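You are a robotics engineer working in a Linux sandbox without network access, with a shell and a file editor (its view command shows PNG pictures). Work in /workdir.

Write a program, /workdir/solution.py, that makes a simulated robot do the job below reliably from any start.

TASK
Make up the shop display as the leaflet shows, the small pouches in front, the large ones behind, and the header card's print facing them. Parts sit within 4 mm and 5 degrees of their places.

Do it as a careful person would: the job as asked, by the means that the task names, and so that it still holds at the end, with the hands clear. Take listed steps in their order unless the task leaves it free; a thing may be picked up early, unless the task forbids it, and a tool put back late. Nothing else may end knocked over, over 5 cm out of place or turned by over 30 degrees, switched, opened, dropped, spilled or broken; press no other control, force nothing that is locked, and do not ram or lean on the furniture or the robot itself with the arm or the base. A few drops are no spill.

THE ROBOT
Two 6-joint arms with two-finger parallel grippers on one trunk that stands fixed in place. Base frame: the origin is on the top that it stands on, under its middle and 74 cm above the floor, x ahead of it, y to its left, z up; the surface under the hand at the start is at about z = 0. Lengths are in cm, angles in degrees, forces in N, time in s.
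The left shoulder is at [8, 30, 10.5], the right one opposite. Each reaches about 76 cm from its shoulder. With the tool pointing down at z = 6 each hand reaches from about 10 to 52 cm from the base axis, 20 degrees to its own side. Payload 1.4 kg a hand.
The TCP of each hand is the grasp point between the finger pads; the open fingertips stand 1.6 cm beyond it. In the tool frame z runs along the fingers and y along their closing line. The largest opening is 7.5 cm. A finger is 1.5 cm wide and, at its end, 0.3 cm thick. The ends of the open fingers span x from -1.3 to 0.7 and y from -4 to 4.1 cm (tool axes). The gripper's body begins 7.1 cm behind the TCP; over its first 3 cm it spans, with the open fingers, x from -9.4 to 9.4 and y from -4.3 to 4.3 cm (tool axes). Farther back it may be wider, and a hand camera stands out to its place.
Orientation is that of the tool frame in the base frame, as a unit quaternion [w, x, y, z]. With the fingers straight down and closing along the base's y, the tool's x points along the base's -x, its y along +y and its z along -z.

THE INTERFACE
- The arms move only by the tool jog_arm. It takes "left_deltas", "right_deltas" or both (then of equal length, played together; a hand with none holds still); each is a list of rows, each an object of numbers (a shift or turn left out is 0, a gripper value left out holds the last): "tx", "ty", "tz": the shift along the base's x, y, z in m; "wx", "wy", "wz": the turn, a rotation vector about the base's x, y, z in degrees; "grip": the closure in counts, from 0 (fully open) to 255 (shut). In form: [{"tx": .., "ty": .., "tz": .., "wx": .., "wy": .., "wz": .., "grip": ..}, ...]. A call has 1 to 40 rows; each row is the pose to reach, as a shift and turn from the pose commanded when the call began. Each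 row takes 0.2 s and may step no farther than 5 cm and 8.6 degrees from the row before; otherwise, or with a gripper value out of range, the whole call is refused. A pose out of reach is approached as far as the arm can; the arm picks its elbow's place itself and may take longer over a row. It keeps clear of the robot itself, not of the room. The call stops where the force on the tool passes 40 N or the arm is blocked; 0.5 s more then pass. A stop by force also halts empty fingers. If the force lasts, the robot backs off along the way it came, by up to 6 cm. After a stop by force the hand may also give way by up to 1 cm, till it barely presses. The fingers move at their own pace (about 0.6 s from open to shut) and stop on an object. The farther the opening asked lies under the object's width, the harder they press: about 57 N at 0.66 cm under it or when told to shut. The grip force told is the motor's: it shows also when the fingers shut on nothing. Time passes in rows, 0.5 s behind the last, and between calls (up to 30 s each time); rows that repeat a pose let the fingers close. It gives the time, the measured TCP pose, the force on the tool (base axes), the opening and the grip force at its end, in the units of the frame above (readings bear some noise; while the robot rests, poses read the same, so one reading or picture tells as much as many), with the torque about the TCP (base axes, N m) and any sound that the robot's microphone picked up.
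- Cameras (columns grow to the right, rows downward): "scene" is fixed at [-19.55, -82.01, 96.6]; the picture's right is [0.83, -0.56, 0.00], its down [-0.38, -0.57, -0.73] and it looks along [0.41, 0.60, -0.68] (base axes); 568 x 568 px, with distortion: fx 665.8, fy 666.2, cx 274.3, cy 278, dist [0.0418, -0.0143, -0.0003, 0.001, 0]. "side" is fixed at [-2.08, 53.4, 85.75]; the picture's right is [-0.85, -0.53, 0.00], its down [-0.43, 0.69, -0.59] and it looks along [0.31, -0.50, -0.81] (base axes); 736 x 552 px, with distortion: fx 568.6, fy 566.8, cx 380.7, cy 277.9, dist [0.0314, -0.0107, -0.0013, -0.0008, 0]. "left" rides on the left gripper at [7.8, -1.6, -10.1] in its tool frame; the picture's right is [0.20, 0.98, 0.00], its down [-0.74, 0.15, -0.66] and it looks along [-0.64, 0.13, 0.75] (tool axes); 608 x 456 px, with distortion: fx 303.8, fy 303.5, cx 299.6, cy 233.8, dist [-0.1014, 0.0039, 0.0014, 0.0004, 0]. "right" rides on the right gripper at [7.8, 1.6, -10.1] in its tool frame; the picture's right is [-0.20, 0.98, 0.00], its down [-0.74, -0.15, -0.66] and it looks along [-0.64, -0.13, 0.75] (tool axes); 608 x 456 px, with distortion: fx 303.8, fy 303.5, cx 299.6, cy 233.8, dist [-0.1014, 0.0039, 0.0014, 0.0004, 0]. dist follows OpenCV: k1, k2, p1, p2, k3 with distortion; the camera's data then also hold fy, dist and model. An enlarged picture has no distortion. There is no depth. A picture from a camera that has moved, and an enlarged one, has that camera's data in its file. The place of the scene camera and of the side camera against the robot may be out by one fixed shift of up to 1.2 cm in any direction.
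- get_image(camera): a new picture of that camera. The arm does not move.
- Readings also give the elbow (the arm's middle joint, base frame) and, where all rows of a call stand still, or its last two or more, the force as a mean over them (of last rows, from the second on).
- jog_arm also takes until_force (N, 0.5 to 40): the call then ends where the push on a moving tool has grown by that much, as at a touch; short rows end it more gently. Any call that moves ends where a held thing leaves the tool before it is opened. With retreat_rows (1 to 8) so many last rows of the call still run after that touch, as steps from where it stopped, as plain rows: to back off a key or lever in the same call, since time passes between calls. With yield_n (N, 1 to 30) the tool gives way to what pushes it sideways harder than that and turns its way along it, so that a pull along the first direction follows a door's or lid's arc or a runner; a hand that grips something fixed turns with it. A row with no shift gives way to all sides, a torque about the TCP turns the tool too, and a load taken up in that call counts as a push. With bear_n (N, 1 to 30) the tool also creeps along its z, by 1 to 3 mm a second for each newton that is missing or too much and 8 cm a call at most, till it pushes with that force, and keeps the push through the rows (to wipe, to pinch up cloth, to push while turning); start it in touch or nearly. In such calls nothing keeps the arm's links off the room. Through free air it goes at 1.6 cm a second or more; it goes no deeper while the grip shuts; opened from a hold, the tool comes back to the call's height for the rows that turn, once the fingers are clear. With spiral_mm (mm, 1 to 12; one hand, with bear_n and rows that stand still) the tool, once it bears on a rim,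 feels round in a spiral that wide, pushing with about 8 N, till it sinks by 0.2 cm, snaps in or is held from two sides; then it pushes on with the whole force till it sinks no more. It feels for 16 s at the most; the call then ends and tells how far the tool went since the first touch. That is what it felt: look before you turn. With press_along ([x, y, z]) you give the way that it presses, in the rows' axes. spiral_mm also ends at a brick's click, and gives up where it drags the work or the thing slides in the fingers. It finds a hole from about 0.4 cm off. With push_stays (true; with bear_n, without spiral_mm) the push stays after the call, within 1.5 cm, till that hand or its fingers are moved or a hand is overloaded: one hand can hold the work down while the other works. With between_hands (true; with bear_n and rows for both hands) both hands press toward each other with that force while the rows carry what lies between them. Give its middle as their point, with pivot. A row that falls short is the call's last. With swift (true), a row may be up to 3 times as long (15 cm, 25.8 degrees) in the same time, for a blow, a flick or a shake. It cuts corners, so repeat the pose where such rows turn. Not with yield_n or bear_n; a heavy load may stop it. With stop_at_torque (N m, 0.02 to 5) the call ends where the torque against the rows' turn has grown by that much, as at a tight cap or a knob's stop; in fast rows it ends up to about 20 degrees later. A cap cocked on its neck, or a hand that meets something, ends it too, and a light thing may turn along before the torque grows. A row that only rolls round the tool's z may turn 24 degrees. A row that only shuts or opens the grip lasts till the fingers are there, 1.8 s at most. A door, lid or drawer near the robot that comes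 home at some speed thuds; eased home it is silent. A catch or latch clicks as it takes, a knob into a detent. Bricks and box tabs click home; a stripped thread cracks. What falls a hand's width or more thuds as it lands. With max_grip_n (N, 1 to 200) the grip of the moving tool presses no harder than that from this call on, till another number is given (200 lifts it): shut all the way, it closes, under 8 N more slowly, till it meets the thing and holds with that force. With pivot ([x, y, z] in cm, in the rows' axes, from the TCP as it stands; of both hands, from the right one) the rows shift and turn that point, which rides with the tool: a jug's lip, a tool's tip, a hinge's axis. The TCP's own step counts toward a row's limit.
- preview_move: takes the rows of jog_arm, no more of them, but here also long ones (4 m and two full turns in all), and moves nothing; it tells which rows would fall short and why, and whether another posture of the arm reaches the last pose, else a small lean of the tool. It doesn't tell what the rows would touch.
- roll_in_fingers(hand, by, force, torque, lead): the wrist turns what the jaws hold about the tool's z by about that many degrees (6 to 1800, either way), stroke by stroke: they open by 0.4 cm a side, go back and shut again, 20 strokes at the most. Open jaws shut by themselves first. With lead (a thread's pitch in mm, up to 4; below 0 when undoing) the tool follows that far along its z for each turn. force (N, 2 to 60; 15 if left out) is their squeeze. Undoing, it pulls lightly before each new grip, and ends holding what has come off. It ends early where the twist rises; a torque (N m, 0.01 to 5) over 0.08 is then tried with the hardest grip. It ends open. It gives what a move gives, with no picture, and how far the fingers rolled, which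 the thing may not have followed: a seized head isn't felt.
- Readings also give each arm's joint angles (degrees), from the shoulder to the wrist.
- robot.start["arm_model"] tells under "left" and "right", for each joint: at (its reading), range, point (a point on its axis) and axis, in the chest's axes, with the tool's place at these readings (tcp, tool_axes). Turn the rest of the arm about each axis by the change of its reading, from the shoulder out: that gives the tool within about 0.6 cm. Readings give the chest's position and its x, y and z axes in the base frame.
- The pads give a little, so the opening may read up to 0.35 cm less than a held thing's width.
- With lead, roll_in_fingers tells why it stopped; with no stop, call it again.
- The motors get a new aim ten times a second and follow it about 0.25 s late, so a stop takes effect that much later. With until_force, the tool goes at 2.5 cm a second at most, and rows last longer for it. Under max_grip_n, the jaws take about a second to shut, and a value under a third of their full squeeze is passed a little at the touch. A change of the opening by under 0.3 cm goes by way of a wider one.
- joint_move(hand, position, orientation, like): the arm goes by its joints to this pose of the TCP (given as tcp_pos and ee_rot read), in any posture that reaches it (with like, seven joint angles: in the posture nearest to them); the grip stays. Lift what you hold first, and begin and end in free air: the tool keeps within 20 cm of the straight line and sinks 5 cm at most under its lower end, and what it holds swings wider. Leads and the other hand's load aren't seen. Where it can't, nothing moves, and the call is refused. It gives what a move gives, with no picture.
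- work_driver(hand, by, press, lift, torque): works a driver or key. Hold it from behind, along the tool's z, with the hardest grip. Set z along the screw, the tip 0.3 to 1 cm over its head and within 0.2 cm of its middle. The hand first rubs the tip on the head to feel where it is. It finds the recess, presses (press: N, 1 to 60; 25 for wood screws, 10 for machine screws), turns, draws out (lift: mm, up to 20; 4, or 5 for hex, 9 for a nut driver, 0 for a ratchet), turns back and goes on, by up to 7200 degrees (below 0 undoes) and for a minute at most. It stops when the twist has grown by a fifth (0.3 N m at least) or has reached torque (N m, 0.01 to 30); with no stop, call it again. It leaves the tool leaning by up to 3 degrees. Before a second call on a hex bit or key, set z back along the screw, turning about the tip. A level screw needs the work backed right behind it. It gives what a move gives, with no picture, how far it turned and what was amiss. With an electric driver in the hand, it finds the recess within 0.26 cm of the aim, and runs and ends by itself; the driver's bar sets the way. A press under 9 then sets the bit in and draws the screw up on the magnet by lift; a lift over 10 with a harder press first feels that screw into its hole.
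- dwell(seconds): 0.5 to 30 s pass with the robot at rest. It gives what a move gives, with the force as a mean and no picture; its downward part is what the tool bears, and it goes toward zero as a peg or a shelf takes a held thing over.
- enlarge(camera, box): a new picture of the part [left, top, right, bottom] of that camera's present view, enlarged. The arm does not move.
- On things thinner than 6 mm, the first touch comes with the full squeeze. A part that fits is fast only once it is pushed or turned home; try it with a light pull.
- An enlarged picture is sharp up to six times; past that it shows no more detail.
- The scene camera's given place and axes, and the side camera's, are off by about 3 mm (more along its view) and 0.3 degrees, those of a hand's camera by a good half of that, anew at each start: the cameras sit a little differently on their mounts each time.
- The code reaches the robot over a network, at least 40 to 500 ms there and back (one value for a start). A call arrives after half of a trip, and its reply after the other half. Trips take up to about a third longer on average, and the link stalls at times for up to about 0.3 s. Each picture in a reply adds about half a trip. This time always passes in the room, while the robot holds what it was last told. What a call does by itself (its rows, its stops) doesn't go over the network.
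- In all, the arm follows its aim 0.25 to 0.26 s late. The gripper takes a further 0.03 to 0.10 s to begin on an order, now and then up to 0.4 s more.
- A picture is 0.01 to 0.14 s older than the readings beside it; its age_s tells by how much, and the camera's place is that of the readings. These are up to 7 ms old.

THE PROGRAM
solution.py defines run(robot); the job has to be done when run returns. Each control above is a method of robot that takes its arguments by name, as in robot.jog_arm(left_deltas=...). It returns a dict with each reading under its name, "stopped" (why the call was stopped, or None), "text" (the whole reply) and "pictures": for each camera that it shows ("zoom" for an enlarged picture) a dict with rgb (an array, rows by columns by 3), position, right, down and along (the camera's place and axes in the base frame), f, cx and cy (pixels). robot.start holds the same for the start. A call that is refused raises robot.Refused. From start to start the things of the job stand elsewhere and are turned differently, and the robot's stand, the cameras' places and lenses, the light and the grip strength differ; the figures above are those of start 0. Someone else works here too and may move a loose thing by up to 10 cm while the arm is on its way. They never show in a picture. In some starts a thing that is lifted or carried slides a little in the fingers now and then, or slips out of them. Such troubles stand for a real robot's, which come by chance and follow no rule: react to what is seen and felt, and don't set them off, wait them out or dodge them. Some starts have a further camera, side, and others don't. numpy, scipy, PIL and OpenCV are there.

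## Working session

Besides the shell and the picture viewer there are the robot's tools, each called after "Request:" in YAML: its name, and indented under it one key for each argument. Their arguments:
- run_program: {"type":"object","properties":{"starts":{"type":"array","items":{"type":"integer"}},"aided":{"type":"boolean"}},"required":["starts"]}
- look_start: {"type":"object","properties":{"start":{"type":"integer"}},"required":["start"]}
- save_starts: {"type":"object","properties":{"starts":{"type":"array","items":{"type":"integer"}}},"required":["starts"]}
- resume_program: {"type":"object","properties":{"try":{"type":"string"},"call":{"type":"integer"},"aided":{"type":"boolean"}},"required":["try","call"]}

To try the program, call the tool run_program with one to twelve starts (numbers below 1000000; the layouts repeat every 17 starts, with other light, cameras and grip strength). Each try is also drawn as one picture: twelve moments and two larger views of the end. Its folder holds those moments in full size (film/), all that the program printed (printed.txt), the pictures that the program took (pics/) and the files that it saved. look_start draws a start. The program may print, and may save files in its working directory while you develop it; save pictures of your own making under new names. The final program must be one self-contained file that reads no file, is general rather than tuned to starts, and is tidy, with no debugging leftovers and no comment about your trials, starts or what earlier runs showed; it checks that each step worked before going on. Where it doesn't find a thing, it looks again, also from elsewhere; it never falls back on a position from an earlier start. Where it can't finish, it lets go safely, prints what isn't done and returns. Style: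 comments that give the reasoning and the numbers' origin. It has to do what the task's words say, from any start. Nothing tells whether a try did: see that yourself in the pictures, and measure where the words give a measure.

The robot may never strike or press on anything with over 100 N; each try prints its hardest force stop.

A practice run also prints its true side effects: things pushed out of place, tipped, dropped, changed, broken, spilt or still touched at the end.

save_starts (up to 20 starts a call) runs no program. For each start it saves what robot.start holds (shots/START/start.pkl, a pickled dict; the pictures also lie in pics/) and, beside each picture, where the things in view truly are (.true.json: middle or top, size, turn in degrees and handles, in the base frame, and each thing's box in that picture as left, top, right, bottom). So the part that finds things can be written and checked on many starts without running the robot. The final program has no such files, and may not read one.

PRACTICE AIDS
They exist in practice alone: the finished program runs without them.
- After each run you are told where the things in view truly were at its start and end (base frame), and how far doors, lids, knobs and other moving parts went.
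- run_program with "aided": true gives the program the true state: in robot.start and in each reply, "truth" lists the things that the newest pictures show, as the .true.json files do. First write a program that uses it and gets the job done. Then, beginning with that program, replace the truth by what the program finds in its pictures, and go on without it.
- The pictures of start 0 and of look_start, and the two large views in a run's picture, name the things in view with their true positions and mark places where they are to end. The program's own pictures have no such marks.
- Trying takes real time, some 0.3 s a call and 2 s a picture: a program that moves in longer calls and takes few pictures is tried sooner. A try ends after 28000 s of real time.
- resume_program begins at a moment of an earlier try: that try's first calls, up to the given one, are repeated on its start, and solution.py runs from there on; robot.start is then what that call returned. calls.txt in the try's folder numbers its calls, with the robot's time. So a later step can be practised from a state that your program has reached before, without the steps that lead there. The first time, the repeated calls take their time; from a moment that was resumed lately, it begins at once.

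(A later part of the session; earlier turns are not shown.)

```bash
cd /workdir && cat src/i_choose.py src/k_job.py
```

```text
# ------------------------------------------------------------- choosing grips and hands

# grip: the tool in the thing's frame. before, after: the thing's bearing (yaw, lean) where it is
# taken and where it is left; after is None if it has to change hands first. place: a spot on the
# table, or None for its goal.
Plan = namedtuple("Plan", "cost arm grip before after place")
DEPTH = TRAY_HEIGHT - FLOOR
# Costs: an easy grip has under 1, one at the edge of what an arm can do about 10.
HANDOVER, LAST_RESORT = 15, 60


@cache
def grips_of(thing):
    """Ways to hold it, and what speaks against each: a long lever and a slanting tool."""
    top = thing.solid.high[2]
    if thing.round:
        # The pads then lie on the band, where the pouch is a plain cylinder.
        rows = [(0, top - 2.0, 0, tilt) for tilt in (*range(-74, -9, 8), *range(0, 73, 8))]
    elif thing.solid is HEADER:
        rows = itertools.product((-11.2, -10, -8.5, -7, -5, -2.5, 0, 2.5, 5, 7, 8.5, 10, 11.2),
                                 (5, 7, 9, 10, 11.1, 12.2, 13.5, 15), (0, 180), range(-100, 101, 10))
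    else:
        # Between the slots, and 1.9 cm deep: that is 4 mm short of the rack's pegs.
        rows = itertools.product((-9.5, -3.2, 3.2, 9.5) if thing.solid is LONG else (-6.2, -0.8, 0, 0.8, 6.2),
                                 [top - 0.3], (0, 180), range(-24, 49, 8))
    x, z, yaw, tilt = np.array(list(rows), float).T
    grips = shifts(np.c_[x, 0 * x, z]) @ pointing(yaw * DEG, tilt * DEG)
    costs = (tilt / (70 if thing.solid is HEADER else 25)) ** 2 + (x / 9) ** 2
    if thing.round:
        # Tilted back, the fingers hide the pouch from the camera; that is only for one that has fallen over.
        costs += 5 * (tilt < -10)
    else:
        # The card has to stay a centimetre before the gripper's body and the camera's bracket.
        local = np.array([apply(inv(grip), spheres_in(thing.solid)[:, :3]) for grip in grips])
        x, z = local[..., 0], local[..., 2]
        costs[((z < -5.2) & (x > -11) & (x < 2) | (z < -8.2) & (x > -11) & (x < 11.5)).any(1)] = np.inf
    return grips[np.isfinite(costs)], costs[np.isfinite(costs)]


def bearings(thing, taking):
    """A pouch may face any way and a divider either way. Cards may lean a little, which helps
    the wrist and gets the gripper's body past the header."""
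    if thing.round:
        return np.array([(yaw, 0) for yaw in range(0, 360, 15)]) * DEG
    return np.array(list(itertools.product((0,) if taking or thing.solid is HEADER else (0, 180), (0, -3, 3, -9, 9)))) * DEG


def depth_at(thing, taking):
    """How deep it sits where it is taken or left."""
    return RACK_DEPTH if taking and not thing.placed else DEPTH


def posed(thing, T, taking, bearing, height):
    """The thing at T, turned to its bearing and raised. A slot has 1 mm of play, so a card can
    lean the more, the less of it is in; it is left standing upright."""
    most = 0.1 / max(depth_at(thing, taking) - height, 0.5) * (1 if taking else np.clip(height - 0.5, 0, 1))
    return shift(z=height) @ T @ turn(2, bearing[..., 0]) @ turn(0, np.clip(bearing[..., 1], -most, most))


def backing(arm, thing, tools):
    """The tool poses from which the open hand comes to these, and to which it goes back. They
    tilt outward where wrist or elbow can't do otherwise."""
    if thing.solid is HEADER or thing.held and thing.carrier is not arm:
        backed = tools @ shift(z=-8)
    else:
        # Over a pouch the fingertips are then higher than any other pouch.
        height = np.maximum(13.3 - tools[..., 2, 3], 4.8) if thing.round else np.full(tools.shape[:-2], 5.5)
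        backed = shifts(height[..., None] * UP) @ tools
    flat = backed.reshape(-1, 4, 4)
    step = Rotation.from_rotvec(5 * DEG * np.cross(unit((flat[:, :3, 3] - arm.base[:3, 3]) * (1, 1, 0)), UP)).as_matrix()
    for _ in range(5):
        q = arm.angles(flat)
        short = ~((q[:, 3] < arm.limits[3, 1] - 5 * DEG) & (q[:, 2] > -42 * DEG))
        flat[short, :3, :3] = step[short] @ flat[short, :3, :3]
    return flat.reshape(backed.shape)


def gape(thing, taking):
    """The fingers' opening round it: wide for finding it, narrow among others in the tray."""
    wide, narrow = (6.8, 5.8) if thing.round else (6.4, 2.6) if thing.solid is HEADER else (2.2, 1.5)
    return wide if taking and not thing.placed else narrow


def passing(grips, other_grips):
    """The cost of a change of hands on a card, for each pair of grips. The hands need room, as seen from the
    card's face, and the arms can hardly turn them against each other by over 130 degrees."""
    # The hand's outline as discs (x, z, radius): fingers, body, motor, camera; it also backs off by 8 cm.
    x, z, radius = np.array([(0, 0.9, 0.8), (-0.8, -1.2, 1.6), (-2.2, -4.2, 3.0), (-7.3, -7.9, 2.7), (-7.3, -15.9, 2.7),
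                             (-2, -8, 2.8), *[(-4.4, z, 3.1) for z in (-12, -18, -24.6)], (4, -11.4, 1),
                             *[(8.5, z, 1.9) for z in (-11.2, -15.2, -19.2)]]).T
    first, second = ((1, 0, 1j, 0) @ tools @ np.stack([x, 0 * x, z, 1 + 0 * x]) for tools in (grips, other_grips))
    apart = np.array([(np.abs(second[..., None] - discs) - radius[:, None] - radius).min((1, 2)) for discs in first])
    facing = np.maximum(-grips[:, :3, 2] @ other_grips[:, :3, 2].T - 0.35, 0)
    return np.where(apart > 3.3, HANDOVER + 0.3 * np.maximum(7 - apart, 0) + 30 * facing ** 2, np.inf)


class Chooser(Surveyor):
    """Works out which hand takes a thing, and how, so that it can also set it down."""

    def source(self, thing, plan, height=0.0):
        return posed(thing, thing.standing, True, plan.before, height)

    def target(self, thing, plan, height=0.0):
        return posed(thing, self.tray.pose @ thing.goal if plan.place is None else plan.place, False, plan.after, height)

    def rate(self, arm, thing, T, grips, taking):
        """For each grip on the thing at T, its least cost from near obstacles and joint limits,
        and the bearing that gives it. After failures, chance has a say, so that others get tried."""
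        choices, depth = bearings(thing, taking), depth_at(thing, taking)
        low, middle, high = (posed(thing, T, taking, choices, height)[:, None] @ grips for height in (0, depth / 2, depth + 1))
        q = arm.angles(np.stack([low, middle, high, backing(arm, thing, low)]))
        room, costs = arm.room(q).min(0), np.full(low.shape[:2], np.inf)
        within = room > (1.2 if taking else 2.5) * DEG
        if within.any():
            planner = Planner(arm, spheres_of(arm.hand, gape(thing, taking)), self.obstacles(arm, [thing], postures=[]))
            clearance = np.min([planner.clearance(part[within]) for part in (q[0], q[2], q[3], (q[0] + q[3]) / 2)], 0)
            costs[within] = (np.where(clearance > 0.1, 1.5 * np.maximum(1.5 - clearance, 0) ** 2, np.inf)
                             + np.maximum(1.5 - room[within] / (8 * DEG), 0) ** 2 + np.maximum(4 - room[within] / DEG, 0))
        costs += (choices[:, 1, None] / (9 * DEG)) ** 2 + RNG.uniform(0, max(thing.failures - 1, 0), costs.shape)
        return costs.min(0), choices[costs.argmin(0)]

    def takings(self, arm, thing, T):
        """Grips, their costs and the bearings for taking it from T."""
        grips, costs = grips_of(thing)
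        cost, before = self.rate(arm, thing, T, grips, True)
        return grips, costs + cost, before

    def best_plan(self, arm, thing, takings, place=None):
        grips, costs, before = takings
        cost, after = self.rate(arm, thing, self.tray.pose @ thing.goal if place is None else place, grips, False)
        best = (costs + cost).argmin()
        return Plan(costs[best] + cost[best], arm, grips[best], before[best], after[best], place)

    def plan(self, thing):
        """The best plan to bring it to its goal. A pouch may be set down on the way, for the other
        hand or for another grip, and a card may change hands in the air."""
        if thing.held:
            takings = {thing.carrier: (inv(thing.local)[None], np.zeros(1), np.zeros((1, 2)))}
        else:
            takings = {arm: self.takings(arm, thing, thing.standing) for arm in self.arms}
        plans = [self.best_plan(arm, thing, takings[arm]) for arm in takings]
        if not thing.round and min(plan.cost for plan in plans) > HANDOVER:
            prospects = self.prospects(thing)
            for arm, (grips, costs, before) in takings.items():
                costs = costs + (passing(grips, grips_of(thing)[0]) + prospects[self.other(arm)]).min(1, initial=LAST_RESORT)
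                plans.append(Plan(costs.min(), arm, grips[costs.argmin()], before[costs.argmin()], None, None))
        elif thing.round and min(plan.cost for plan in plans) > 3.5:
            first = min(takings, key=lambda arm: takings[arm][1].min())
            for place in self.free_spots(thing, first):
                there = self.best_plan(first, thing, takings[first], place)
                if np.isfinite(there.cost):
                    onward = min(self.best_plan(arm, thing, self.takings(arm, thing, place)).cost for arm in self.arms)
                    plans.append(there._replace(cost=there.cost + min(onward, 20) + 1.5))
        plan = min(plans, key=lambda plan: plan.cost)
        if not np.isfinite(plan.cost):
            raise Trouble(f"no hand can bring the {thing.name} to its place")
        return plan

    def free_spots(self, thing, arm):
        """Spots in good reach of both arms, between things that are known to stand on the table."""
        feet = [other.pose[:2, 3] for other in self.things if other.known] + [base[:2, 3] for base in ARM_BASE.values()]
        hull, spots = ConvexHull(feet).equations, grid((10, 50), (-36, 36), 2)
        spots = spots[(spots[:, :2] @ hull[:, :2].T + hull[:, 2] < 0).all(1) & (norm(spots - thing.pose[:3, 3]) > 5)]
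        room = self.obstacles(arm, [thing], postures=[]).distance(spots + 4.5 * UP)
        reach = np.max([np.abs(norm(spots[:, :2] - base[:2, 3]) - 36) for base in ARM_BASE.values()], 0)
        costs, chosen = np.where(room > 4.2, reach, np.inf), []
        while len(chosen) < 10 and np.isfinite(costs.min()):
            chosen.append(spots[costs.argmin()])
            costs[norm(spots - chosen[-1]) < 5] = np.inf
        return shifts(np.reshape(chosen, (-1, 3)))

    def prospects(self, card):
        """For each arm and grip, the cost of getting the card to its goal, with changes of hands if need be."""
        grips, costs = grips_of(card)
        prospects = {arm: costs + self.rate(arm, card, self.tray.pose @ card.goal, grips, False)[0] for arm in self.arms}
        changes = passing(grips, grips)
        for arm in self.arms * 2:
            prospects[arm] = np.minimum(prospects[arm], costs + (changes + prospects[self.other(arm)]).min(1))
        return prospects

    def meeting(self, card):
        """A pose in the air, and a grip with good prospects, for the other hand to take over a card."""
        giver, taker, grips = card.carrier, self.other(card.carrier), grips_of(card)[0]
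        worth = np.minimum(self.prospects(card)[taker], LAST_RESORT) + passing(inv(card.local)[None], grips)[0]
        alone = self.planner(giver, TALLEST["pouch"], postures=[])
        for slack in (2, 4, 6, 8, 10, 12, 20, 40, 80):
            some = RNG.permutation(np.flatnonzero(worth < worth.min() + slack))[:40]
            # Random postures of the giver that hold the card over the table, between the arms.
            q = RNG.uniform((-80, -60, -40, -78, -70, -108), (80, 60, 75, 78, 70, 108), (50000, 6)) * DEG
            poses = forward(giver.base, q) @ card.local
            middles = poses[:, :3, 3] + poses[:, :3, 2] * card.solid.high[2] / 2
            poses = poses[((middles > (18, -20, 20)) & (middles < (52, 25, 45))).all(1)]
            gives = giver.angles(np.stack([poses @ inv(card.local) @ shift(z=z) for z in (0, -8)], 1))
            usable = giver.room(gives).min(1) > 8 * DEG
            usable[usable] = (alone.clearance(gives[usable]) > (3, 1)).all(1)
            poses, gives = poses[usable], gives[usable]
            takes = taker.angles(np.stack([poses[:, None] @ grips[some] @ shift(z=z) for z in (0, -8)], 2))
            room = np.minimum(taker.room(takes).min(2), giver.room(gives).min(1)[:, None])
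            costs = np.where(room > 8 * DEG, worth[some] + 15 * DEG / np.abs(room) + slant(poses)[:, None], np.inf)
            for i, j in zip(*np.unravel_index(costs.argsort(None)[:min(np.isfinite(costs).sum(), 300)], costs.shape)):
                planner = Planner(taker, spheres_of(taker.hand, gape(card, True)), self.obstacles(taker, [card], gives[i], TALLEST["pouch"]))
                if planner.clearance(takes[i, j]).min() > 1:
                    return gives[i, 0], takes[i, j], grips[some[j]]
        raise Trouble(f"the hands can't pass on the {card.name}")
# --------------------------------------------------------------------------------- the job

def offset(thing):
    """How far its middle is from its place in the tray, or infinity if it leans by over 3.5 degrees."""
    if not thing.placed or slant(thing.local) > 3.5 * DEG:
        return np.inf
    middle = UP * thing.solid.high[2] / 2
    return norm(apply(thing.local, middle) - apply(thing.goal, middle))


def misplaced(thing, grace=0.0):
    """The pictures are good to 0.6 mm, so a good part of the 4 mm is kept in hand; less each time that a
    pouch has been set down. A card that is home in its slot can't be out by more than 3.6 mm."""
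    return offset(thing) > min(0.37, 0.2 + 0.03 * thing.settings + grace if thing.round else 1)


class Worker(Handler):
    """Goes through the leaflet's steps, and gets over what goes wrong on the way."""

    def __init__(self, robot):
        super().__init__(robot)
        # The divider next to the header goes first, while the header still leans away from it.
        self.order = [self.cards[i] for i in (4, 3, 0, 1, 2)] + self.pouches + [self.header]
        self.doubtful = True

    def persist(self, step, thing=None, tries=8):
        """Do a step; after any trouble get clear, look things over if need be, and try again."""
        for attempt in range(tries):
            try:
                if attempt:
                    self.get_clear()
                if self.doubtful:
                    self.survey()
                    self.doubtful = False
                return step()
            except FAULTS as trouble:
                print(f"{trouble}; trying again" if attempt < tries - 1 else trouble)
                self.doubtful |= isinstance(trouble, Surprise) or attempt % 3 == 2
                if thing:
                    thing.failures += 1
        raise GiveUp

    def get_clear(self):
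        for thing in self.order:
            if thing.held and not in_fingers(thing, thing.carrier.opening):
                thing.lose()
                self.doubtful = True
        for arm in self.arms:
            arm.relax()
            if not self.group(arm) and arm.opening < 1.2:
                arm.grip(1.5)
        for arm in self.arms:
            self.lift(arm)

    def place(self, thing):
        def step():
            for _ in range(6):
                if not misplaced(thing):
                    return
                if not thing.known:
                    raise Surprise(f"the {thing.name} can't be found")
                self.move(thing)
            raise Trouble(f"the {thing.name} doesn't get to its place")

        self.persist(step, thing)

    def check(self):
        """Measure all that is in the tray, from both hands and the fixed cameras."""
        points, views = np.vstack([thing.points() for thing in self.group(self.tray)]), []
        for arm in self.arms:
            self.park(self.other(arm), points)
            self.travel(arm, self.viewpoints(arm, points, self.group(self.tray), (24, 34), lambda _, view: 0.1 - view.T[2, 2]),
                        floor=TALLEST["pouch"])
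            views.append(self.look(arm))
        self.park(self.arms[1], points)
        self.glance()
        views = [view for view in views + self.fixed_views(points) if self.register_near(view).firm]
        if not views:
            raise Surprise("the tray isn't where it was")
        for thing in self.group(self.tray)[1:]:
            self.confirm(thing, views)

    def work(self):
        self.get_ready()
        # The header would be in the way of putting a pouch right, so there is a check before it too.
        for steps in (self.order[:-1], self.order):
            for _ in range(3):
                due = [thing for thing in steps if misplaced(thing, 0.05)]
                if not due:
                    break
                for thing in due:
                    self.place(thing)
                self.persist(self.check, tries=3)

    def let_go_safely(self):
        """What is still in a hand goes back down where it came from."""
        with suppress(*FAULTS):
            self.get_clear()
        for thing in self.order:
            if thing.held:
                arm, (carrier, local) = thing.carrier, thing.origin
                T = local if carrier is None else carrier.pose @ local
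                turned = T @ turn(2, np.arange(0, 360, 15 if thing.round else 180) * DEG) @ inv(thing.local)
                tool = turned[arm.room(arm.angles(turned)).argmax()]
                with suppress(*FAULTS):
                    self.travel(arm, arm.column(tool, 6.0)[:2:-1])
                    arm.line(tool, pace=0.5)
                with suppress(*FAULTS):
                    self.let_go(thing, carrier)
        for arm in self.arms:
            with suppress(*FAULTS):
                self.park(arm, WORK_AREA)


def run(robot):
    worker = Worker(robot)
    with suppress(GiveUp, *FAULTS):
        worker.work()
    undone = [thing.name for thing in worker.order if offset(thing) > 0.4]
    if undone:
        worker.let_go_safely()
        print("Not done:", ", ".join(undone))
    else:
        print("The display is made up.")
```

```bash
cd /workdir && cat src/j_handle.py; cat exp/hooks.py exp/dbg.py exp/opt.txt
```

```text
# ------------------------------------------------------------------- picking and placing

TIPS = np.array([(0, 0, 1.6), (0, 0, -1.6)])


def in_fingers(thing, opening):
    """The opening reads 4.2 on a pouch, 0.2 on a card and 0 on nothing."""
    return 3.6 < opening < 4.9 if thing.round else 0.08 < opening < 0.55


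def foot(thing):
    """The points that go in first: a pouch's middle, a card's two corners."""
    return np.outer([0] if thing.round else [-1, 1], (thing.solid.high[0], 0, 0))


class Handler(Chooser):
    """Takes a thing and sets it down, measuring each step in close-up pictures."""

    # Measuring

    def sight(self, arm, thing):
        """Find a thing exactly, as this arm reckons, before it is gripped."""
        view, carrier = self.look(arm), thing.carrier
        if isinstance(carrier, Thing) and not self.follow_up([view], carrier, spread((1.0, 1.0, 0.4), (0.6, 0.6, 2.5))):
            raise Surprise(f"the {carrier.name} isn't where it was")
        T, others = thing.pose, self.but([thing])
        if carrier is None:
            fallen, colour = slant(T) > 20 * DEG, thing.solid.materials[0]
            T = T if fallen else flatten(T)
            # At full stretch the arm's model can be out by a centimetre.
            for leeway in ((0.9, 0.9, 0.35), (1.3, 1.3, 0.9)):
                prior = spread(leeway, 0) + spread(0, np.multiply((1, 1, 0), 10 if fallen else 0.8), T)
                fits = {height: Fit([view], [(make_pouch(height, colour), T)], others, apply(T, 4 * UP), prior)
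                        for height in POUCH_HEIGHTS}
                fit = fits[thing.solid.high[2]]
                if fit.share > 0.7:
                    break
            if not fit.good or fit.share < max(other.share for other in fits.values()) - 0.08:
                raise Surprise(f"the {thing.name} isn't where it was")
        else:
            leeway = (0.5, 1.0) if thing.held else (0.2, 0.5) if thing.round else ((0.3, 0.05, 0.05), (1.0, 0.1, 0.2))
            fit = Fit([view], [(thing.solid, T)], others, T[:3, 3], spread(*leeway, T))
        if fit.good:
            thing.put(fit.M @ T, carrier)
        elif thing.round:
            self.confirm(thing, [view])

    def views_of_tray(self, arm, thing):
        """Pictures whose cameras are all placed by the tray, as this arm reckons it. The hand's
        own camera sees a card edge on, so for a card the other cameras look too."""
        view = self.look(arm)
        views = [view] if self.follow_up([view], self.tray, spread((0.6, 0.6, 0.3), (0.5, 0.5, 1.2))) else []
        if not thing.round or not views:
            more = [self.look(self.other(arm))] + self.fixed_views(np.vstack([self.tray.points(), thing.points()]))
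            views += [view for view in more if self.register_near(view).firm]
        if not views:
            raise Surprise("the tray isn't where it was")
        return views

    def measure(self, thing, views):
        """Find how the thing lies in the fingers. The pads fix its middle plane, but for the error
        of the camera's mount; within that plane it may be as before, have slid, or even have swung round."""
        arm, level = thing.carrier, thing.local.copy()
        if not in_fingers(thing, arm.opening):
            raise Surprise(f"the {thing.name} has slipped out")
        level[1, :3] = unit(level[1, :3] * (1, 1, 0) if thing.round else level[1, :3] * (0, 1, 0))
        u, _, vt = np.linalg.svd(level[:3, :3] * [[1], [100], [1]])
        T, tool = arm.pose @ pose(u @ vt, level[:3, 3] * (1, 0, 1)), arm.pose

        def fitted(cm, degrees, swing=0):
            start = tool @ turn(1, swing * DEG) @ inv(tool) @ T
            fit = Fit(views, [(thing.solid, start)], self.but([thing]), tool[:3, 3], spread((cm, 0.08, cm), (0.4, degrees, 0.4), tool))
            return fit.share * fit.good - 0.05 * cm - 0.1 * bool(swing), fit.M @ start

        results = [fitted(0.2, 0.8), fitted(0.9, 6)]
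        if max(result[0] for result in results) < 0.55:
            results += [fitted(0.9, 6, swing) for swing in range(-75, 76, 15) if swing]
        merit, T = max(results, key=lambda result: result[0])
        if merit > 0.45:
            thing.put(T, arm)
        return merit > 0.45

    def confirm(self, thing, views):
        if not self.inspect(thing, views):
            if thing.round:
                thing.lose()
            raise Surprise(f"the {thing.name} isn't where it was set down")

    # Gripping

    def way_back(self, arm, thing, tool):
        """Poses a centimetre apart from the tool pose to the backed one, as far as they are in reach."""
        poses = between(tool, backing(arm, thing, tool))
        return [tool, *itertools.takewhile(lambda T: arm.room(arm.angles(T)) > -0.5 * DEG, poses)]

    def close_on(self, arm, thing, tool):
        """From the backed pose to the tool pose, and shut; or else back again."""
        way = self.way_back(arm, thing, tool)
        planner = Planner(arm, self.spheres(arm), self.obstacles(arm, [thing], postures=[]))
        if not planner.clearance(arm.angles(np.array(way))).min() > -0.3:
            raise Trouble(f"something is in the way to the {thing.name}")
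        try:
            arm.line(way[-1], way[:4][-1], pace=1.5)
            arm.settle(TIPS, 0.2, 2)
            arm.line(tool)
            arm.settle(TIPS, 0.15, 2)
            arm.settle(TIPS, 0.4, 2)
            if arm.miss(TIPS) > 0.5:
                raise Surprise(f"the hand has met something at the {thing.name}")
            arm.grip(0)
            if not in_fingers(thing, arm.opening):
                raise Surprise(f"the fingers missed the {thing.name}")
        except Trouble:
            self.back_off(arm, thing, way[-1])
            raise

    def back_off(self, arm, thing, backed, taking=True):
        """Fingers that have shut on nothing stay shut, as they might push something over in opening."""
        arm.relax()
        if arm.opening > 0.08:
            arm.grip(gape(thing, taking))
        arm.line(backed, pace=1.5)

    def let_go(self, thing, carrier):
        arm = thing.carrier
        thing.put(thing.pose, carrier)
        self.back_off(arm, thing, self.way_back(arm, thing, arm.pose)[-1], False)

    def lift(self, arm):
        """Straight up, as far as the arm can, till fingers and load are higher than any pouch."""
        centres, radii = self.body(arm)
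        height = TALLEST["pouch"] + 1 - (centres[:, 2] - radii)[self.spheres(arm)[:, 0] == 6].min()
        if height > 0.5:
            column = arm.column(forward(arm.base, arm.aim), height)
            with suppress(NoWay):
                self.give_way(self.other(arm), column[::-3], 0.3)
            arm.follow(column, 1.5)

    def give_way(self, arm, postures, margin):
        """Park the arm if it is in the way of the other in these postures."""
        planner = self.planner(arm, postures=postures)
        if planner.clearance(arm.q) < min(margin, self.planner(arm, postures=[]).clearance(arm.q)):
            self.park(arm, WORK_AREA, postures=postures)

    # Moving things

    def make_room(self, thing, plan):
        """The other hand keeps out of the way; when a card is to go in, it watches from the side."""
        arm, watcher = plan.arm, self.other(plan.arm)
        poses = [] if thing.held else [self.source(thing, plan)]
        poses += [] if plan.after is None else [self.target(thing, plan), self.target(thing, plan, DEPTH + 0.6)]
        tools, T = np.array(poses) @ plan.grip, poses[-1]
        postures = np.array([*arm.angles(backing(arm, thing, tools[:2])), *arm.angles(tools)])
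        postures = np.vstack([q for tool in tools[:2] for q in arm.column(tool, 12)[:0:-6]] + [postures])
        postures = postures[np.isfinite(postures).all(1)]

        def broadside(_, view):
            return (0.2 + abs(unit(view.eye - T[:3, 3]) @ T[:3, 1])) / norm(view.eye - T[:3, 3])

        if not thing.round and plan.after is not None:
            points = np.vstack([thing.points(T)[::3], apply(self.tray.pose, RIM)])
            with suppress(NoWay):
                return self.travel(watcher, self.viewpoints(watcher, points, self.group(self.tray), (26, 48), broadside, postures), 2.5)
        self.give_way(watcher, np.vstack([np.linspace(postures[0], postures[-1], 4), postures]), 1.5)

    def fetch(self, thing, plan):
        arm = plan.arm
        arm.grip(gape(thing, True))
        self.travel(arm, [arm.angles(backing(arm, thing, self.source(thing, plan) @ plan.grip))], floor=TALLEST["pouch"])
        self.glance()
        self.sight(arm, thing)
        tool, lifted = (self.source(thing, plan, height) @ plan.grip for height in (0, depth_at(thing, True) + 1))
        self.close_on(arm, thing, tool)
        thing.origin, thing.carrier, thing.local = (thing.carrier, thing.local), arm, inv(plan.grip)
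        arm.line(lifted, pace=0.8)
        self.lift(arm)

    def pass_on(self, card):
        giver, taker = card.carrier, self.other(card.carrier)
        gives, takes, grip = self.meeting(card)
        self.park(taker, WORK_AREA, postures=np.linspace(giver.q, gives, 4))
        self.travel(giver, [gives], floor=TALLEST["pouch"])
        taker.grip(gape(card, True))
        self.travel(taker, [takes[1]], floor=TALLEST["pouch"])
        self.sight(taker, card)
        self.close_on(taker, card, card.pose @ grip)
        card.carrier, card.local = taker, inv(grip)
        self.back_off(giver, card, giver.pose @ shift(z=-8))

    def bring(self, thing, plan):
        """Carry it to 3 cm over the tray's rim; that leaves room in case it has slid down. A card's
        far end can sink by more, so a card is looked at from higher up first."""
        def column():
            return plan.arm.column(self.target(thing, plan, DEPTH + 1.0) @ inv(thing.local), 6.0, thing.local[:3, 3])

        arm = plan.arm
        self.travel(arm, column()[::-2], floor=TALLEST["pouch"])
        if not thing.round:
            before = thing.pose
            self.locate_held(thing, plan)
            if norm(thing.points() - thing.points(before)).max() > 2:
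                raise Trouble(f"the {thing.name} has turned in the fingers")
        arm.follow([arm.aim] * 2 + [q for q in column()[::-1] if forward(arm.base, q)[2, 3] < arm.pose[2, 3]][:-2], 1.5)

    def lower(self, thing, T, tolerance, tries=3, pace=0.6):
        """Move the held thing to T. Friction leaves it up to 2 mm high, or 4 mm for a moment when a
        joint breaks loose; if it stays that high, it has met something."""
        arm, points = thing.carrier, apply(thing.local, foot(thing))
        arm.line(T @ inv(thing.local), pace=pace)
        for limits in ((tolerance, tries), (0.15, 1), (0.15, 1)):
            arm.settle(points, *limits)
            if (apply(thing.pose, foot(thing)) - apply(T, foot(thing)))[:, 2].max() < 0.38:
                return
        raise Trouble(f"the {thing.name} doesn't go in")

    def touch_down(self, thing, T, press):
        """The last millimetres down to T, aiming a little below it; gives the height that is left."""
        arm = thing.carrier
        for attempt in range(3):
            height = (apply(thing.pose, foot(thing)) - apply(T, foot(thing)))[:, 2].max()
            if attempt and height < 0.12:
                break
            arm.line(shift(z=-np.clip(height + press, 0.2, 0.8 if attempt == 0 else 0.35)) @ forward(arm.base, arm.aim), pace=0.4)
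        return (apply(thing.pose, foot(thing)) - apply(T, foot(thing)))[:, 2].max()

    def locate_held(self, thing, plan):
        views = self.views_of_tray(plan.arm, thing) if plan.place is None else [self.look(plan.arm)]
        return self.measure(thing, views)

    def stand(self, pouch, plan):
        if not self.locate_held(pouch, plan):
            raise Trouble(f"the {pouch.name} isn't seen in the fingers")
        self.lower(pouch, self.target(pouch, plan, DEPTH + 0.5), 0.25, pace=1.0)
        self.lower(pouch, self.target(pouch, plan, DEPTH - 0.8), 0.3, 2)
        self.lower(pouch, self.target(pouch, plan, 0.7), 0.3, 2, 1.0)
        # Every move takes up the gears' play anew, by a millimetre, and on the floor the pouch could no
        # longer be shifted. So it is looked at again after each, and left to slide down the last 1.5 mm.
        for attempt in range(5):
            self.locate_held(pouch, plan)
            miss = (pouch.pose - self.target(pouch, plan))[:3, 3]
            if attempt == 4 or norm(miss[:2]) < 0.11 and miss[2] < 0.35:
                break
            self.lower(pouch, self.target(pouch, plan, 0.15), 0.07, 4)
        plan.arm.grip(gape(pouch, False))
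        self.let_go(pouch, self.tray if plan.place is None else None)

    def insert(self, card, plan):
        """A card is only 2 mm shorter than its place. So one end goes in first, a little inside
        its wall, and slides up to that; the other end is then sure to clear its own."""
        arm, half = plan.arm, card.solid.high[0]
        play, extra = 0.2 if card.solid is HEADER else 0.1, 0.08 * (card.failures % 3)

        def at(end, height, inside, rise):
            slope = shift(end * (half + play - inside)) @ turn(1, end * rise / (2 * half)) @ shift(-end * half)
            return self.target(card, plan, height) @ slope

        end = max((-1, 1), key=lambda end: arm.room(arm.angles(at(end, DEPTH + 0.6, 0.28, 1.0) @ inv(card.local))))
        seen = self.locate_held(card, plan)
        self.lower(card, at(end, DEPTH + 0.6, 0.28 + extra, 1.0), 0.12, 4)
        if not (self.locate_held(card, plan) or seen):
            raise Trouble(f"the {card.name} isn't seen in the fingers")
        self.lower(card, at(end, DEPTH + 0.25, 0.28 + extra, 1.0), 0.12, 4)
        self.lower(card, at(end, DEPTH - 0.6, 0.28 + extra, 1.0), 0.12, 2)
        self.lower(card, at(end, DEPTH - 0.6, -0.12 - extra, 1.0), 0.12, 3)
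        self.lower(card, at(end, DEPTH - 1.2, -0.12 - extra, 0.0), 0.12, 2)
        self.lower(card, at(end, 0.8, play, 0.0), 0.15, 2)
        self.locate_held(card, plan)
        self.lower(card, at(end, 0.4, play, 0.0), 0.1, 2)
        arm.line(at(end, 0.0, play, 0.0) @ inv(card.local), pace=0.4)
        if self.touch_down(card, self.target(card, plan), 0.3) > 0.5:
            raise Trouble(f"the {card.name} doesn't go home")
        self.let_go(card, self.tray)
        card.local = card.goal @ turn(2, plan.after[0])

    def move(self, thing):
        """One stage of its way to its goal."""
        plan = self.plan(thing)
        if not thing.held or plan.after is not None:
            self.make_room(thing, plan)
        if not thing.held:
            self.fetch(thing, plan)
        if plan.after is None:
            return self.pass_on(thing)
        self.bring(thing, plan)
        (self.stand if thing.round else self.insert)(thing, plan)
        if thing.placed:
            thing.settings += 1
            self.confirm(thing, self.views_of_tray(plan.arm, thing))
for _n in 'give_way get_ready survey overview locate_leaflet locate_tray locate_rack locate_pouches complete calibrate make_room fetch pass_on bring stand insert let_go check get_clear let_go_safely glance plan move'.split():
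    if hasattr(Worker, _n): traced(Worker, _n)
_move = Worker.move
def move(s, thing, *a):
    checkpoint(s); log('=== MOVE', thing.name)
    if OPT.get('stop') == thing.name: raise SystemExit
    r = _move(s, thing, *a)
    if thing.placed: log('   OFFSET', thing.name, f'{offset(thing):.2f}', thing.local[:3, 3] - thing.goal[:3, 3])
    return r
Worker.move = move
_news = Worker.news
def news(s, views):
    r = _news(s, views); log('   news', r); return r
Worker.news = news
_settle = Arm.settle
def settle(s, points, *a):
    n = SPY.n; _settle(s, points, *a)
    log('   settle', SPY.n - n, (apply(s.pose, points) - apply(forward(s.base, s.aim), points)).ravel(), 'F', s.reply[s.hand + '_wrist_force'])
Arm.settle = settle
_measure = Worker.measure
def measure(s, thing, views):
    before = thing.local.copy(); r = _measure(s, thing, views); d = difference(before, thing.local); d[:3] = apply(thing.local @ inv(before), (0, 0, 0))
    log('   MEASURED', thing.name, r, d * np.repeat((1, 1 / DEG), 3)); return r
Worker.measure = measure
# ---- practice tail: logging, checkpoints
import json, os, pickle, sys, time, traceback, zlib, glob
np.set_printoptions(precision=2, suppress=True, linewidth=200)
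OPT = eval(open('/workdir/exp/opt.txt').read())
LOG = open('log.txt', 'w', buffering=1)
class Spy:
    def __init__(s, robot):
        s.r, s.n, s.t, s.start, s.Refused, s.truth, s.pics = robot, 0, 0, robot.start, robot.Refused, {}, 0
        s.t0 = time.time(); s.tag(robot.start)
    def tag(s, r):
        os.makedirs('my', exist_ok=True)
        for k, p in r.get('pictures', {}).items():
            p['file'] = os.path.abspath(f'my/{s.n:04d}_{k}.png'); cv2.imwrite(p['file'], p['rgb'][..., ::-1], [cv2.IMWRITE_PNG_COMPRESSION, 1])
            json.dump({a: np.asarray(b).tolist() for a, b in p.items() if a != 'rgb'}, open(p['file'][:-4] + '.json', 'w'))
        tr = r.get('truth')
        if tr:
            TRUTH.write(pickle.dumps((s.n, tr))); TRUTH.flush()
            if len(tr) == len(s.truth) and BENCH:
                tcps = [a.pose[:3, 3] for a in BENCH[0].arms if len(BENCH[0].group(a))]
                for a, b in zip(s.truth, tr):
                    d = norm(np.subtract(a['centre'], b['centre']))
                    if (d > 0.35 or abs(a['tilt'] - b['tilt']) > 4) and not (tcps and a['name'].split()[:2] == [t for t in BENCH[0].things if isinstance(t.carrier, Arm)][0].name.split()[:2]):
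                        log('** TRUTH', b['name'], a['centre'], '->', b['centre'], 'yaw', a['yaw'], b['yaw'], 'tilt', a['tilt'], b['tilt'])
            s.truth = tr
    def __getattr__(s, name):
        def f(**k):
            t = time.time()
            try: r = getattr(s.r, name)(**k)
            except s.Refused as e:
                log('REFUSED', name, e); raise
            s.n += 1; s.tag(r); s.t = r.get('t', s.t); s.pics += name in ('get_image', 'enlarge')
            h = 'left' if 'left_deltas' in k or k.get('hand') == 'left' else 'right'
            if name in ('jog_arm', 'joint_move'):
                rows = k.get(h + '_deltas', [])
                txt = [l for l in r['text'].split('\n') if not l.startswith(('left_', 'right_', 'chest', 't:'))]
                CALLS.write(f"{s.n} t={s.t:.1f} {name} {h} rows={len(rows)} {rows[-1].get('grip', '') if rows else ''} tcp={r[h + '_tcp_pos']} F={r[h + '_wrist_force']} M={r[h + '_moment']} op={r[h + '_opening']} gf={r[h + '_gripper_force']} stop={r['stopped']} real={time.time() - t:.1f} {txt}\n")
                if r['stopped']: log('STOPPED', r['stopped'])
            else: CALLS.write(f"{s.n} {name} {k} real={time.time() - t:.1f}\n")
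            return r
        return f
CALLS = open('spy.txt', 'w', buffering=1); TRUTH = open('truth.pkl', 'wb'); FITS = open('fits.pkl', 'wb'); NF = [0]
def log(*a): print(f'[{SPY.n} t={SPY.t:.0f} r={time.time() - SPY.t0:.0f}]', *a, file=LOG)
def sid(s):
    for n in ('TRAY', 'RACK', 'LEAFLET', 'LONG', 'SHORT', 'HEADER'):
        if globals()[n] is s: return n
    return (float(s.high[2]), int(s.materials[0]))
_vi = View.__init__
def _view(s, picture, T=None): _vi(s, picture, T); s.file = picture.get('file')
View.__init__ = _view
_fi = Fit.__init__
def _fit(s, views, targets, others, centre, covariance, search=True):
    t = time.time(); _fi(s, views, targets, others, centre, covariance, search)
    f = sys._getframe(1); who = []
    while f and len(who) < 3:
        if f.f_code.co_name[0] not in '<_': who.append(f.f_code.co_name)
        f = f.f_back
    FITS.write(pickle.dumps(dict(n=SPY.n, who=who, views=[(v.file, v.T, zlib.compress(v.covered.tobytes())) for v in views], targets=[(sid(a), T) for a, T in targets],
        others=[(sid(a), T) for a, T in others], centre=centre, cov=covariance, M=s.M, share=s.share, count=s.count, search=search))); FITS.flush()
    x = getattr(s, 'x', np.zeros(6)); sd = np.sqrt(np.diag(s.covariance)); k = np.repeat((1, 1 / DEG), 3)
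    if 'best_fitting' not in who: log(f'   fit#{NF[0]}', '<'.join(who), sid(targets[0][0]), f'views={len(views)} share={s.share:.2f} worst={s.worst:.2f} n={s.count} x={x * k} sd={sd * k} {time.time() - t:.1f}s')
    NF[0] += 1
Fit.__init__ = _fit
def brief(a):
    if isinstance(a, Thing): return a.name
    if isinstance(a, Arm): return a.hand
    if isinstance(a, Plan): return f'Plan({a.cost:.1f} {a.arm.hand} grip={a.grip[:3, 3]} {np.arctan2(a.grip[0, 2], -a.grip[2, 2]) / DEG:.0f} {"+" if a.grip[1, 1] > 0 else "-"} {a.before / DEG} {None if a.after is None else a.after / DEG} {None if a.place is None else a.place[:2, 3]})'
    if isinstance(a, (int, float, str, bool, np.floating, np.bool_)): return f'{a:.2f}' if isinstance(a, float) else str(a)
    return ''
def traced(cls, name):
    f = getattr(cls, name)
    def g(s, *a, **k):
        log('>', name, *[brief(x) for x in a])
        try: return f(s, *a, **k)
        except Exception as e:
            if not hasattr(e, 'told'): e.told = 1; log('!!', name, repr(e), '' if isinstance(e, Trouble) else traceback.format_exc())
            raise
    setattr(cls, name, g)
def snapshot(B):
    ref = lambda c: None if c is None else c.hand if isinstance(c, Arm) else B.things.index(c)
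    return dict(n=SPY.n, start=START, things=[(ref(t.carrier), t.local, t.origin and (ref(t.origin[0]), t.origin[1]), {k: v for k, v in t.__dict__.items() if k not in ('carrier', 'local', 'solid', 'goal', 'name', 'origin')}) for t in B.things],
                lenses={k: (v.T, v.clutter) for k, v in B.lenses.items()}, doubtful=B.doubtful,
                arms=[{k: v for k, v in a.__dict__.items() if k not in ('robot', 'lens')} | dict(reply={k: v for k, v in a.reply.items() if k != 'pictures'}) for a in B.arms], rng=RNG.bit_generator.state)
BENCH = []; _bi = Bench.__init__
def _bench(s, robot): _bi(s, robot); BENCH.append(s)
Bench.__init__ = _bench
def checkpoint(B):
    os.makedirs('ck', exist_ok=True); pickle.dump(snapshot(B), open(f'ck/{SPY.n}.pkl', 'wb')); log('CHECKPOINT', SPY.n)
exec(open('/workdir/exp/restore.py').read())
exec(open('/workdir/exp/hooks.py').read())
_run = run
def run(robot):
    global SPY, START
    SPY = Spy(robot); START = os.path.abspath('start.pkl')
    if OPT.get('resume'):
        d = pickle.load(open(OPT['resume'], 'rb')); START = d['start']; SPY.start = pickle.load(open(START, 'rb')); SPY.n = d['n']
        Worker.get_ready = lambda s: restore(s, d)
    else: pickle.dump(dict(robot.start), open(START, 'wb'))
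    try: _run(SPY)
    except BaseException as e:
        log(traceback.format_exc()); print('EXC', repr(e)[:300]); checkpoint(BENCH[0])
    checkpoint(BENCH[0]); log('OFFSETS', [f'{offset(t):.2f}' for t in BENCH[0].order])
    log('END'); print(f'calls {SPY.n} pics {SPY.pics} t={SPY.t:.0f} real={time.time() - SPY.t0:.0f}')
{}
```

```bash
cd /workdir && cat w/ed.py build.py && cat dev/dry2.py && cat dev/lib.py dev/s1.py dev/score.py exp/restore.py
```

```text
def sub(f,a,b):
    f='/workdir/src/'+f; s=open(f).read(); assert s.count(a)==1,(f,a,s.count(a)); open(f,'w').write(s.replace(a,b))
def cut(f,a,b,new):
    f='/workdir/src/'+f; s=open(f).read(); assert s.count(a)==1,(f,a,s.count(a)); i=s.index(a); j=len(s) if b is None else s.index(b,i); open(f,'w').write(s[:i]+new+s[j:])
import sys,glob
parts=[open(f).read().strip('\n') for f in sorted(glob.glob('/workdir/src/*.py'))]+[open(f).read() for f in sys.argv[2:]]
open(sys.argv[1],'w').write('\n\n\n'.join(parts)+'\n')
# logic test: kinematic fake robot, perfect vision.  python dev/dry2.py starts...
exec(open('/workdir/dev/g1.py').read().split("if __name__")[0])
import traceback
VERB=os.environ.get('V')
class Robot:
    class Refused(Exception): pass
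    def __init__(s,n):
        s.start=pickle.load(open(f'/workdir/shots/{n}/start.pkl','rb')); s.T={h:rT(s.start,h) for h in ARM_BASE}; s.op={h:7.5 for h in ARM_BASE}
        s.mount={h:inv(s.T[h])@picture_pose(s.start['pictures'][h]) for h in ARM_BASE}; s.calls=s.rows=s.pics=0; s.width=0
    def reply(s):
        r=dict(stopped=None,text='')
        for h,T in s.T.items(): r[h+'_tcp_pos']=T[:3,3]; r[h+'_ee_rot']=np.roll(Rotation.from_matrix(T[:3,:3]).as_quat(),1); r[h+'_opening']=s.op[h]; r[h+'_joint angles']=[0]*7
        return r
    def jog_arm(s,**k):
        s.calls+=1; h='left' if 'left_deltas' in k else 'right'; rows=k[h+'_deltas']; T0=s.T[h]; prev=T0; s.rows+=len(rows); assert 1<=len(rows)<=40
        for r in rows:
            d=np.array([r[a] for a in ('tx','ty','tz','wx','wy','wz')])*np.repeat((100,DEG),3); T=twist(d,T0[:3,3])@T0; e=difference(prev,T)
            assert norm(e[:3])<=5 and norm(e[3:])<=8.6*DEG,e
            q=inverse(ARM_BASE[h],T); assert ((q>LIMITS[:,0]-1e-6)&(q<LIMITS[:,1]+1e-6)).all(),q
            prev=T
            if 'grip' in r: s.op[h]=7.5*(1-r['grip']/255) if r['grip']<255 else s.width
        s.T[h]=prev; return s.reply()
    def get_image(s,camera):
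        s.pics+=1; p=dict(s.start['pictures'][camera])
        if camera in s.T: T=s.T[camera]@s.mount[camera]; p.update(position=T[:3,3],right=T[:3,0],down=T[:3,1],along=T[:3,2])
        return dict(pictures={camera:p})
    def enlarge(s,camera,box): return dict(pictures={'zoom':s.get_image(camera)['pictures'][camera]})
def fit_init(s,views,targets,others,centre,covariance,search=True):
    s.M=np.eye(4); s.share=s.worst=.9; s.x=np.zeros(6); s.count=s.expected=500; s.covariance=covariance; s.information=np.linalg.inv(spread(.03,.1))
def dry(n):
    H=setup(n); R=Robot(n); W=Worker(R); out=[]
    real=Fit.__init__; Fit.__init__=fit_init
    W.leaflet.local=H.leaflet.local
    def loc(v): 
        if W.tray.local is None:
            for a,b in zip(W.things,H.things): a.local=b.local
    W.locate_leaflet=W.locate_rack=W.locate_pouches=lambda v:0; W.locate_tray=loc; W.news=lambda v:0
    def close_on(arm,thing,tool): R.width=4.2 if thing.round else .2; Handler.close_on(W,arm,thing,tool)
    W.close_on=close_on
    def plan(th):
        p=Chooser.plan(W,th); tilt=np.arctan2(abs(p.grip[0,2]),-p.grip[2,2])/DEG
        out.append(f'{p.arm.hand[0].upper()}{tilt:.0f}:{p.cost:.1f}'+('>' if p.place is not None else '~' if p.after is None else '')+(f'({p.grip[0,3]:.0f},{p.grip[2,3]:.0f})' if th.solid is HEADER else ''))
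        if VERB: print(th.name,out[-1],flush=True)
        return p
    W.plan=plan; t=time.time(); globals()['W']=W
    try: W.work()
    except Exception: traceback.print_exc()
    Fit.__init__=real
    print(n,' '.join(out),f'calls {R.calls} rows {R.rows} pics {R.pics} {time.time()-t:.0f}s',[t.name for t in W.order if offset(t)>.4],flush=True)
if __name__=='__main__':
    for n in map(int,sys.argv[1:]): dry(n)
import os
os.environ['OMP_NUM_THREADS']='1'; os.environ['OPENBLAS_NUM_THREADS']='1'
import glob,pickle,json,time,sys
sys.path.insert(0,'/workdir')
for f in sorted(glob.glob('/workdir/src/*.py')): exec(compile(open(f).read(),f,'exec'))
from w.mont import mont
np.set_printoptions(precision=3,suppress=True,linewidth=200)
def loadpic(f):
    p=json.load(open(f.replace('.png','.json'))); p['rgb']=cv2.imread(f)[...,::-1].copy(); return p
def rT(r,h): return pose(Rotation.from_quat(np.roll(r[h+'_ee_rot'],-1)).as_matrix(),r[h+'_tcp_pos'])
def draw(view,targets,others=(),k=1):
    im=view.rgb[...,::-1].copy(); im[view.covered>0]=im[view.covered>0]*.7+(70,0,0)
    im=cv2.resize(im,None,fx=k,fy=k,interpolation=cv2.INTER_CUBIC); e=Edges(view,targets,others) if len(targets) else ()
    if len(e):
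        r,ok=e.match(3)
        for p,a,b in zip(e.pixels,r,ok):
            cv2.circle(im,tuple(np.rint(((p+.5)*k-.5)*8).astype(int)),7,(0,255,0) if b and abs(a)<1 else (255,0,255),-1,cv2.LINE_AA,3)
    return im
def tpose(t): return planar(*t['centre'][:2],t['yaw']*DEG)
def true_things(tr):
    tray=tpose(tr[0]); rack=tpose(tr[3])@shift(0,1.8,0); col={v:k for k,v in COLOURS.items()}
    return tray,rack,[(make_pouch(round(t["size"][2]-.1,1),col[t['name'].split()[1]]),planar(*t['centre'][:2])) for t in tr[7:]]
# survey on start pictures. python dev/s1.py [scene] starts
exec(open('/workdir/dev/lib.py').read())
class Fake:
    def __init__(s,n,drop):
        s.start=pickle.load(open(f'/workdir/shots/{n}/start.pkl','rb'))
        if drop: s.start['pictures'].pop('side')
    def get_image(s,camera): return dict(pictures={camera:s.start['pictures'][camera]})
    def enlarge(s,camera,box):
        p=s.start['pictures'][camera]; v=View(p); l,t,r,b=box; k=min(600/max(r-l,b-t),2)
        K=np.array([[v.focal[0],0,v.centre[0]],[0,v.focal[1],v.centre[1]],[0,0,1]]); f=v.focal[0]*k; cx,cy=(v.centre[0]-l)*k,(v.centre[1]-t)*k
        m=cv2.initUndistortRectifyMap(K,v.dist,None,np.array([[f,0,cx],[0,f,cy],[0,0,1]]),(int((r-l)*k),int((b-t)*k)),cv2.CV_32FC1)
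        z={a:p[a] for a in ('position','right','down','along')}; z.update(f=f,cx=cx,cy=cy,rgb=cv2.remap(p['rgb'],*m,cv2.INTER_CUBIC,borderMode=cv2.BORDER_REPLICATE))
        return dict(pictures={'zoom':z})
def err(A,B): d=inv(B)@A; return f'{norm(d[:2,3]):.1f}/{heading(d)/DEG:.0f}'
def test(n,drop):
    t0=time.time(); H=Worker(Fake(n,drop)); tr=json.load(open(f'shots/{n}/pics/000_scene.true.json'))['things']
    if len(tr)<16: tr=json.load(open(f'shots/{n}/pics/000_side.true.json'))['things']
    H.overview=lambda **k:[]; views=H.fixed_views(); globals().update(H=H,views=views)
    H.locate_leaflet(views)
    try: H.locate_tray(views)
    except Trouble as e: print(n,e,flush=True); return
    H.locate_rack(views); H.locate_pouches(views)
    if len(tr)<16: print(n,'truth short',H.rack.known); return
    tray,rack,pouches=true_things(tr); M=tray@inv(H.tray.pose); M=M if abs(heading(M))<1 else tray@turn(2,np.pi)@inv(H.tray.pose)
    e=[norm((M@p.pose-T)[:2,3]) if p.known else -1 for p,(_,T) in zip(H.pouches,pouches)]
    print(n,'tray',err(H.tray.pose,tray),'rack',err(M@H.rack.pose,rack)+f' lean {np.arcsin(H.header.local[2,1])/DEG:.0f}' if H.rack.known else 'none','pouches',' '.join('-' if x<0 else f'{x:.1f}' for x in e),'unknown',sum(not p.known for p in H.pouches),f'{time.time()-t0:.0f}s',flush=True)
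if __name__=='__main__':
    for n in sys.argv[1:]:
        if n!='scene': test(int(n),'scene' in sys.argv)
# placement errors from the logged truth (aided runs)
exec(open('/workdir/dev/show.py').read().split("if __name__")[0])
def score(r):
    S=stream(rundir(r)+'/truth.pkl'); last={}
    n,tr=S[-1]; print(n,len(tr),tr[0] if len(sys.argv)>2 else '')
    tray=[t for t in tr if t['name']=='display tray'][0]; T=tpose(tray); out=[]
    for t in tr:
        p=apply(inv(T),t['centre']); w=t['name'].split()
        if abs(p[0])>14 or abs(p[1])>11 or t is tray: continue
        if w[-1]=='pouch': g=(COLUMN_X[list(COLOURS.values()).index(w[1])],ROW_Y[['small','medium','large'].index(w[0])],.6+t['size'][2]/2)
        elif w[0]=='short': g=(min(CROSS_X,key=lambda x:abs(x-p[0])),ROW_Y[1],2.5)
        elif w[0]=='long': g=(0,min(GUIDE_Y,key=lambda x:abs(x-p[1])),2.5)
        else: g=(0,SLOT_Y,8.85)
        d=(p-g)*10; out.append(f"{w[0][:2]}{w[1][0]}({d[0]:.0f},{d[1]:.0f},{d[2]:.0f}{'' if not t['tilt'] else ' t%d'%t['tilt']})")
    print(r,' '.join(out))
for r in sys.argv[1:]: score(r)
def restore(B, d):
    deref = lambda c: None if c is None else B.arms[c == 'right'] if isinstance(c, str) else B.things[c]
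    for t, (c, T, o, rest) in zip(B.things, d['things']):
        t.carrier, t.local, t.origin = deref(c), T, o and (deref(o[0]), o[1]); t.__dict__.update(rest)
    for k, (T, c) in d['lenses'].items(): B.lenses[k].T, B.lenses[k].clutter = T, c
    for a, v in zip(B.arms, d['arms']): a.__dict__.update(v)
    RNG.bit_generator.state = d['rng']; B.doubtful = d['doubtful']
```

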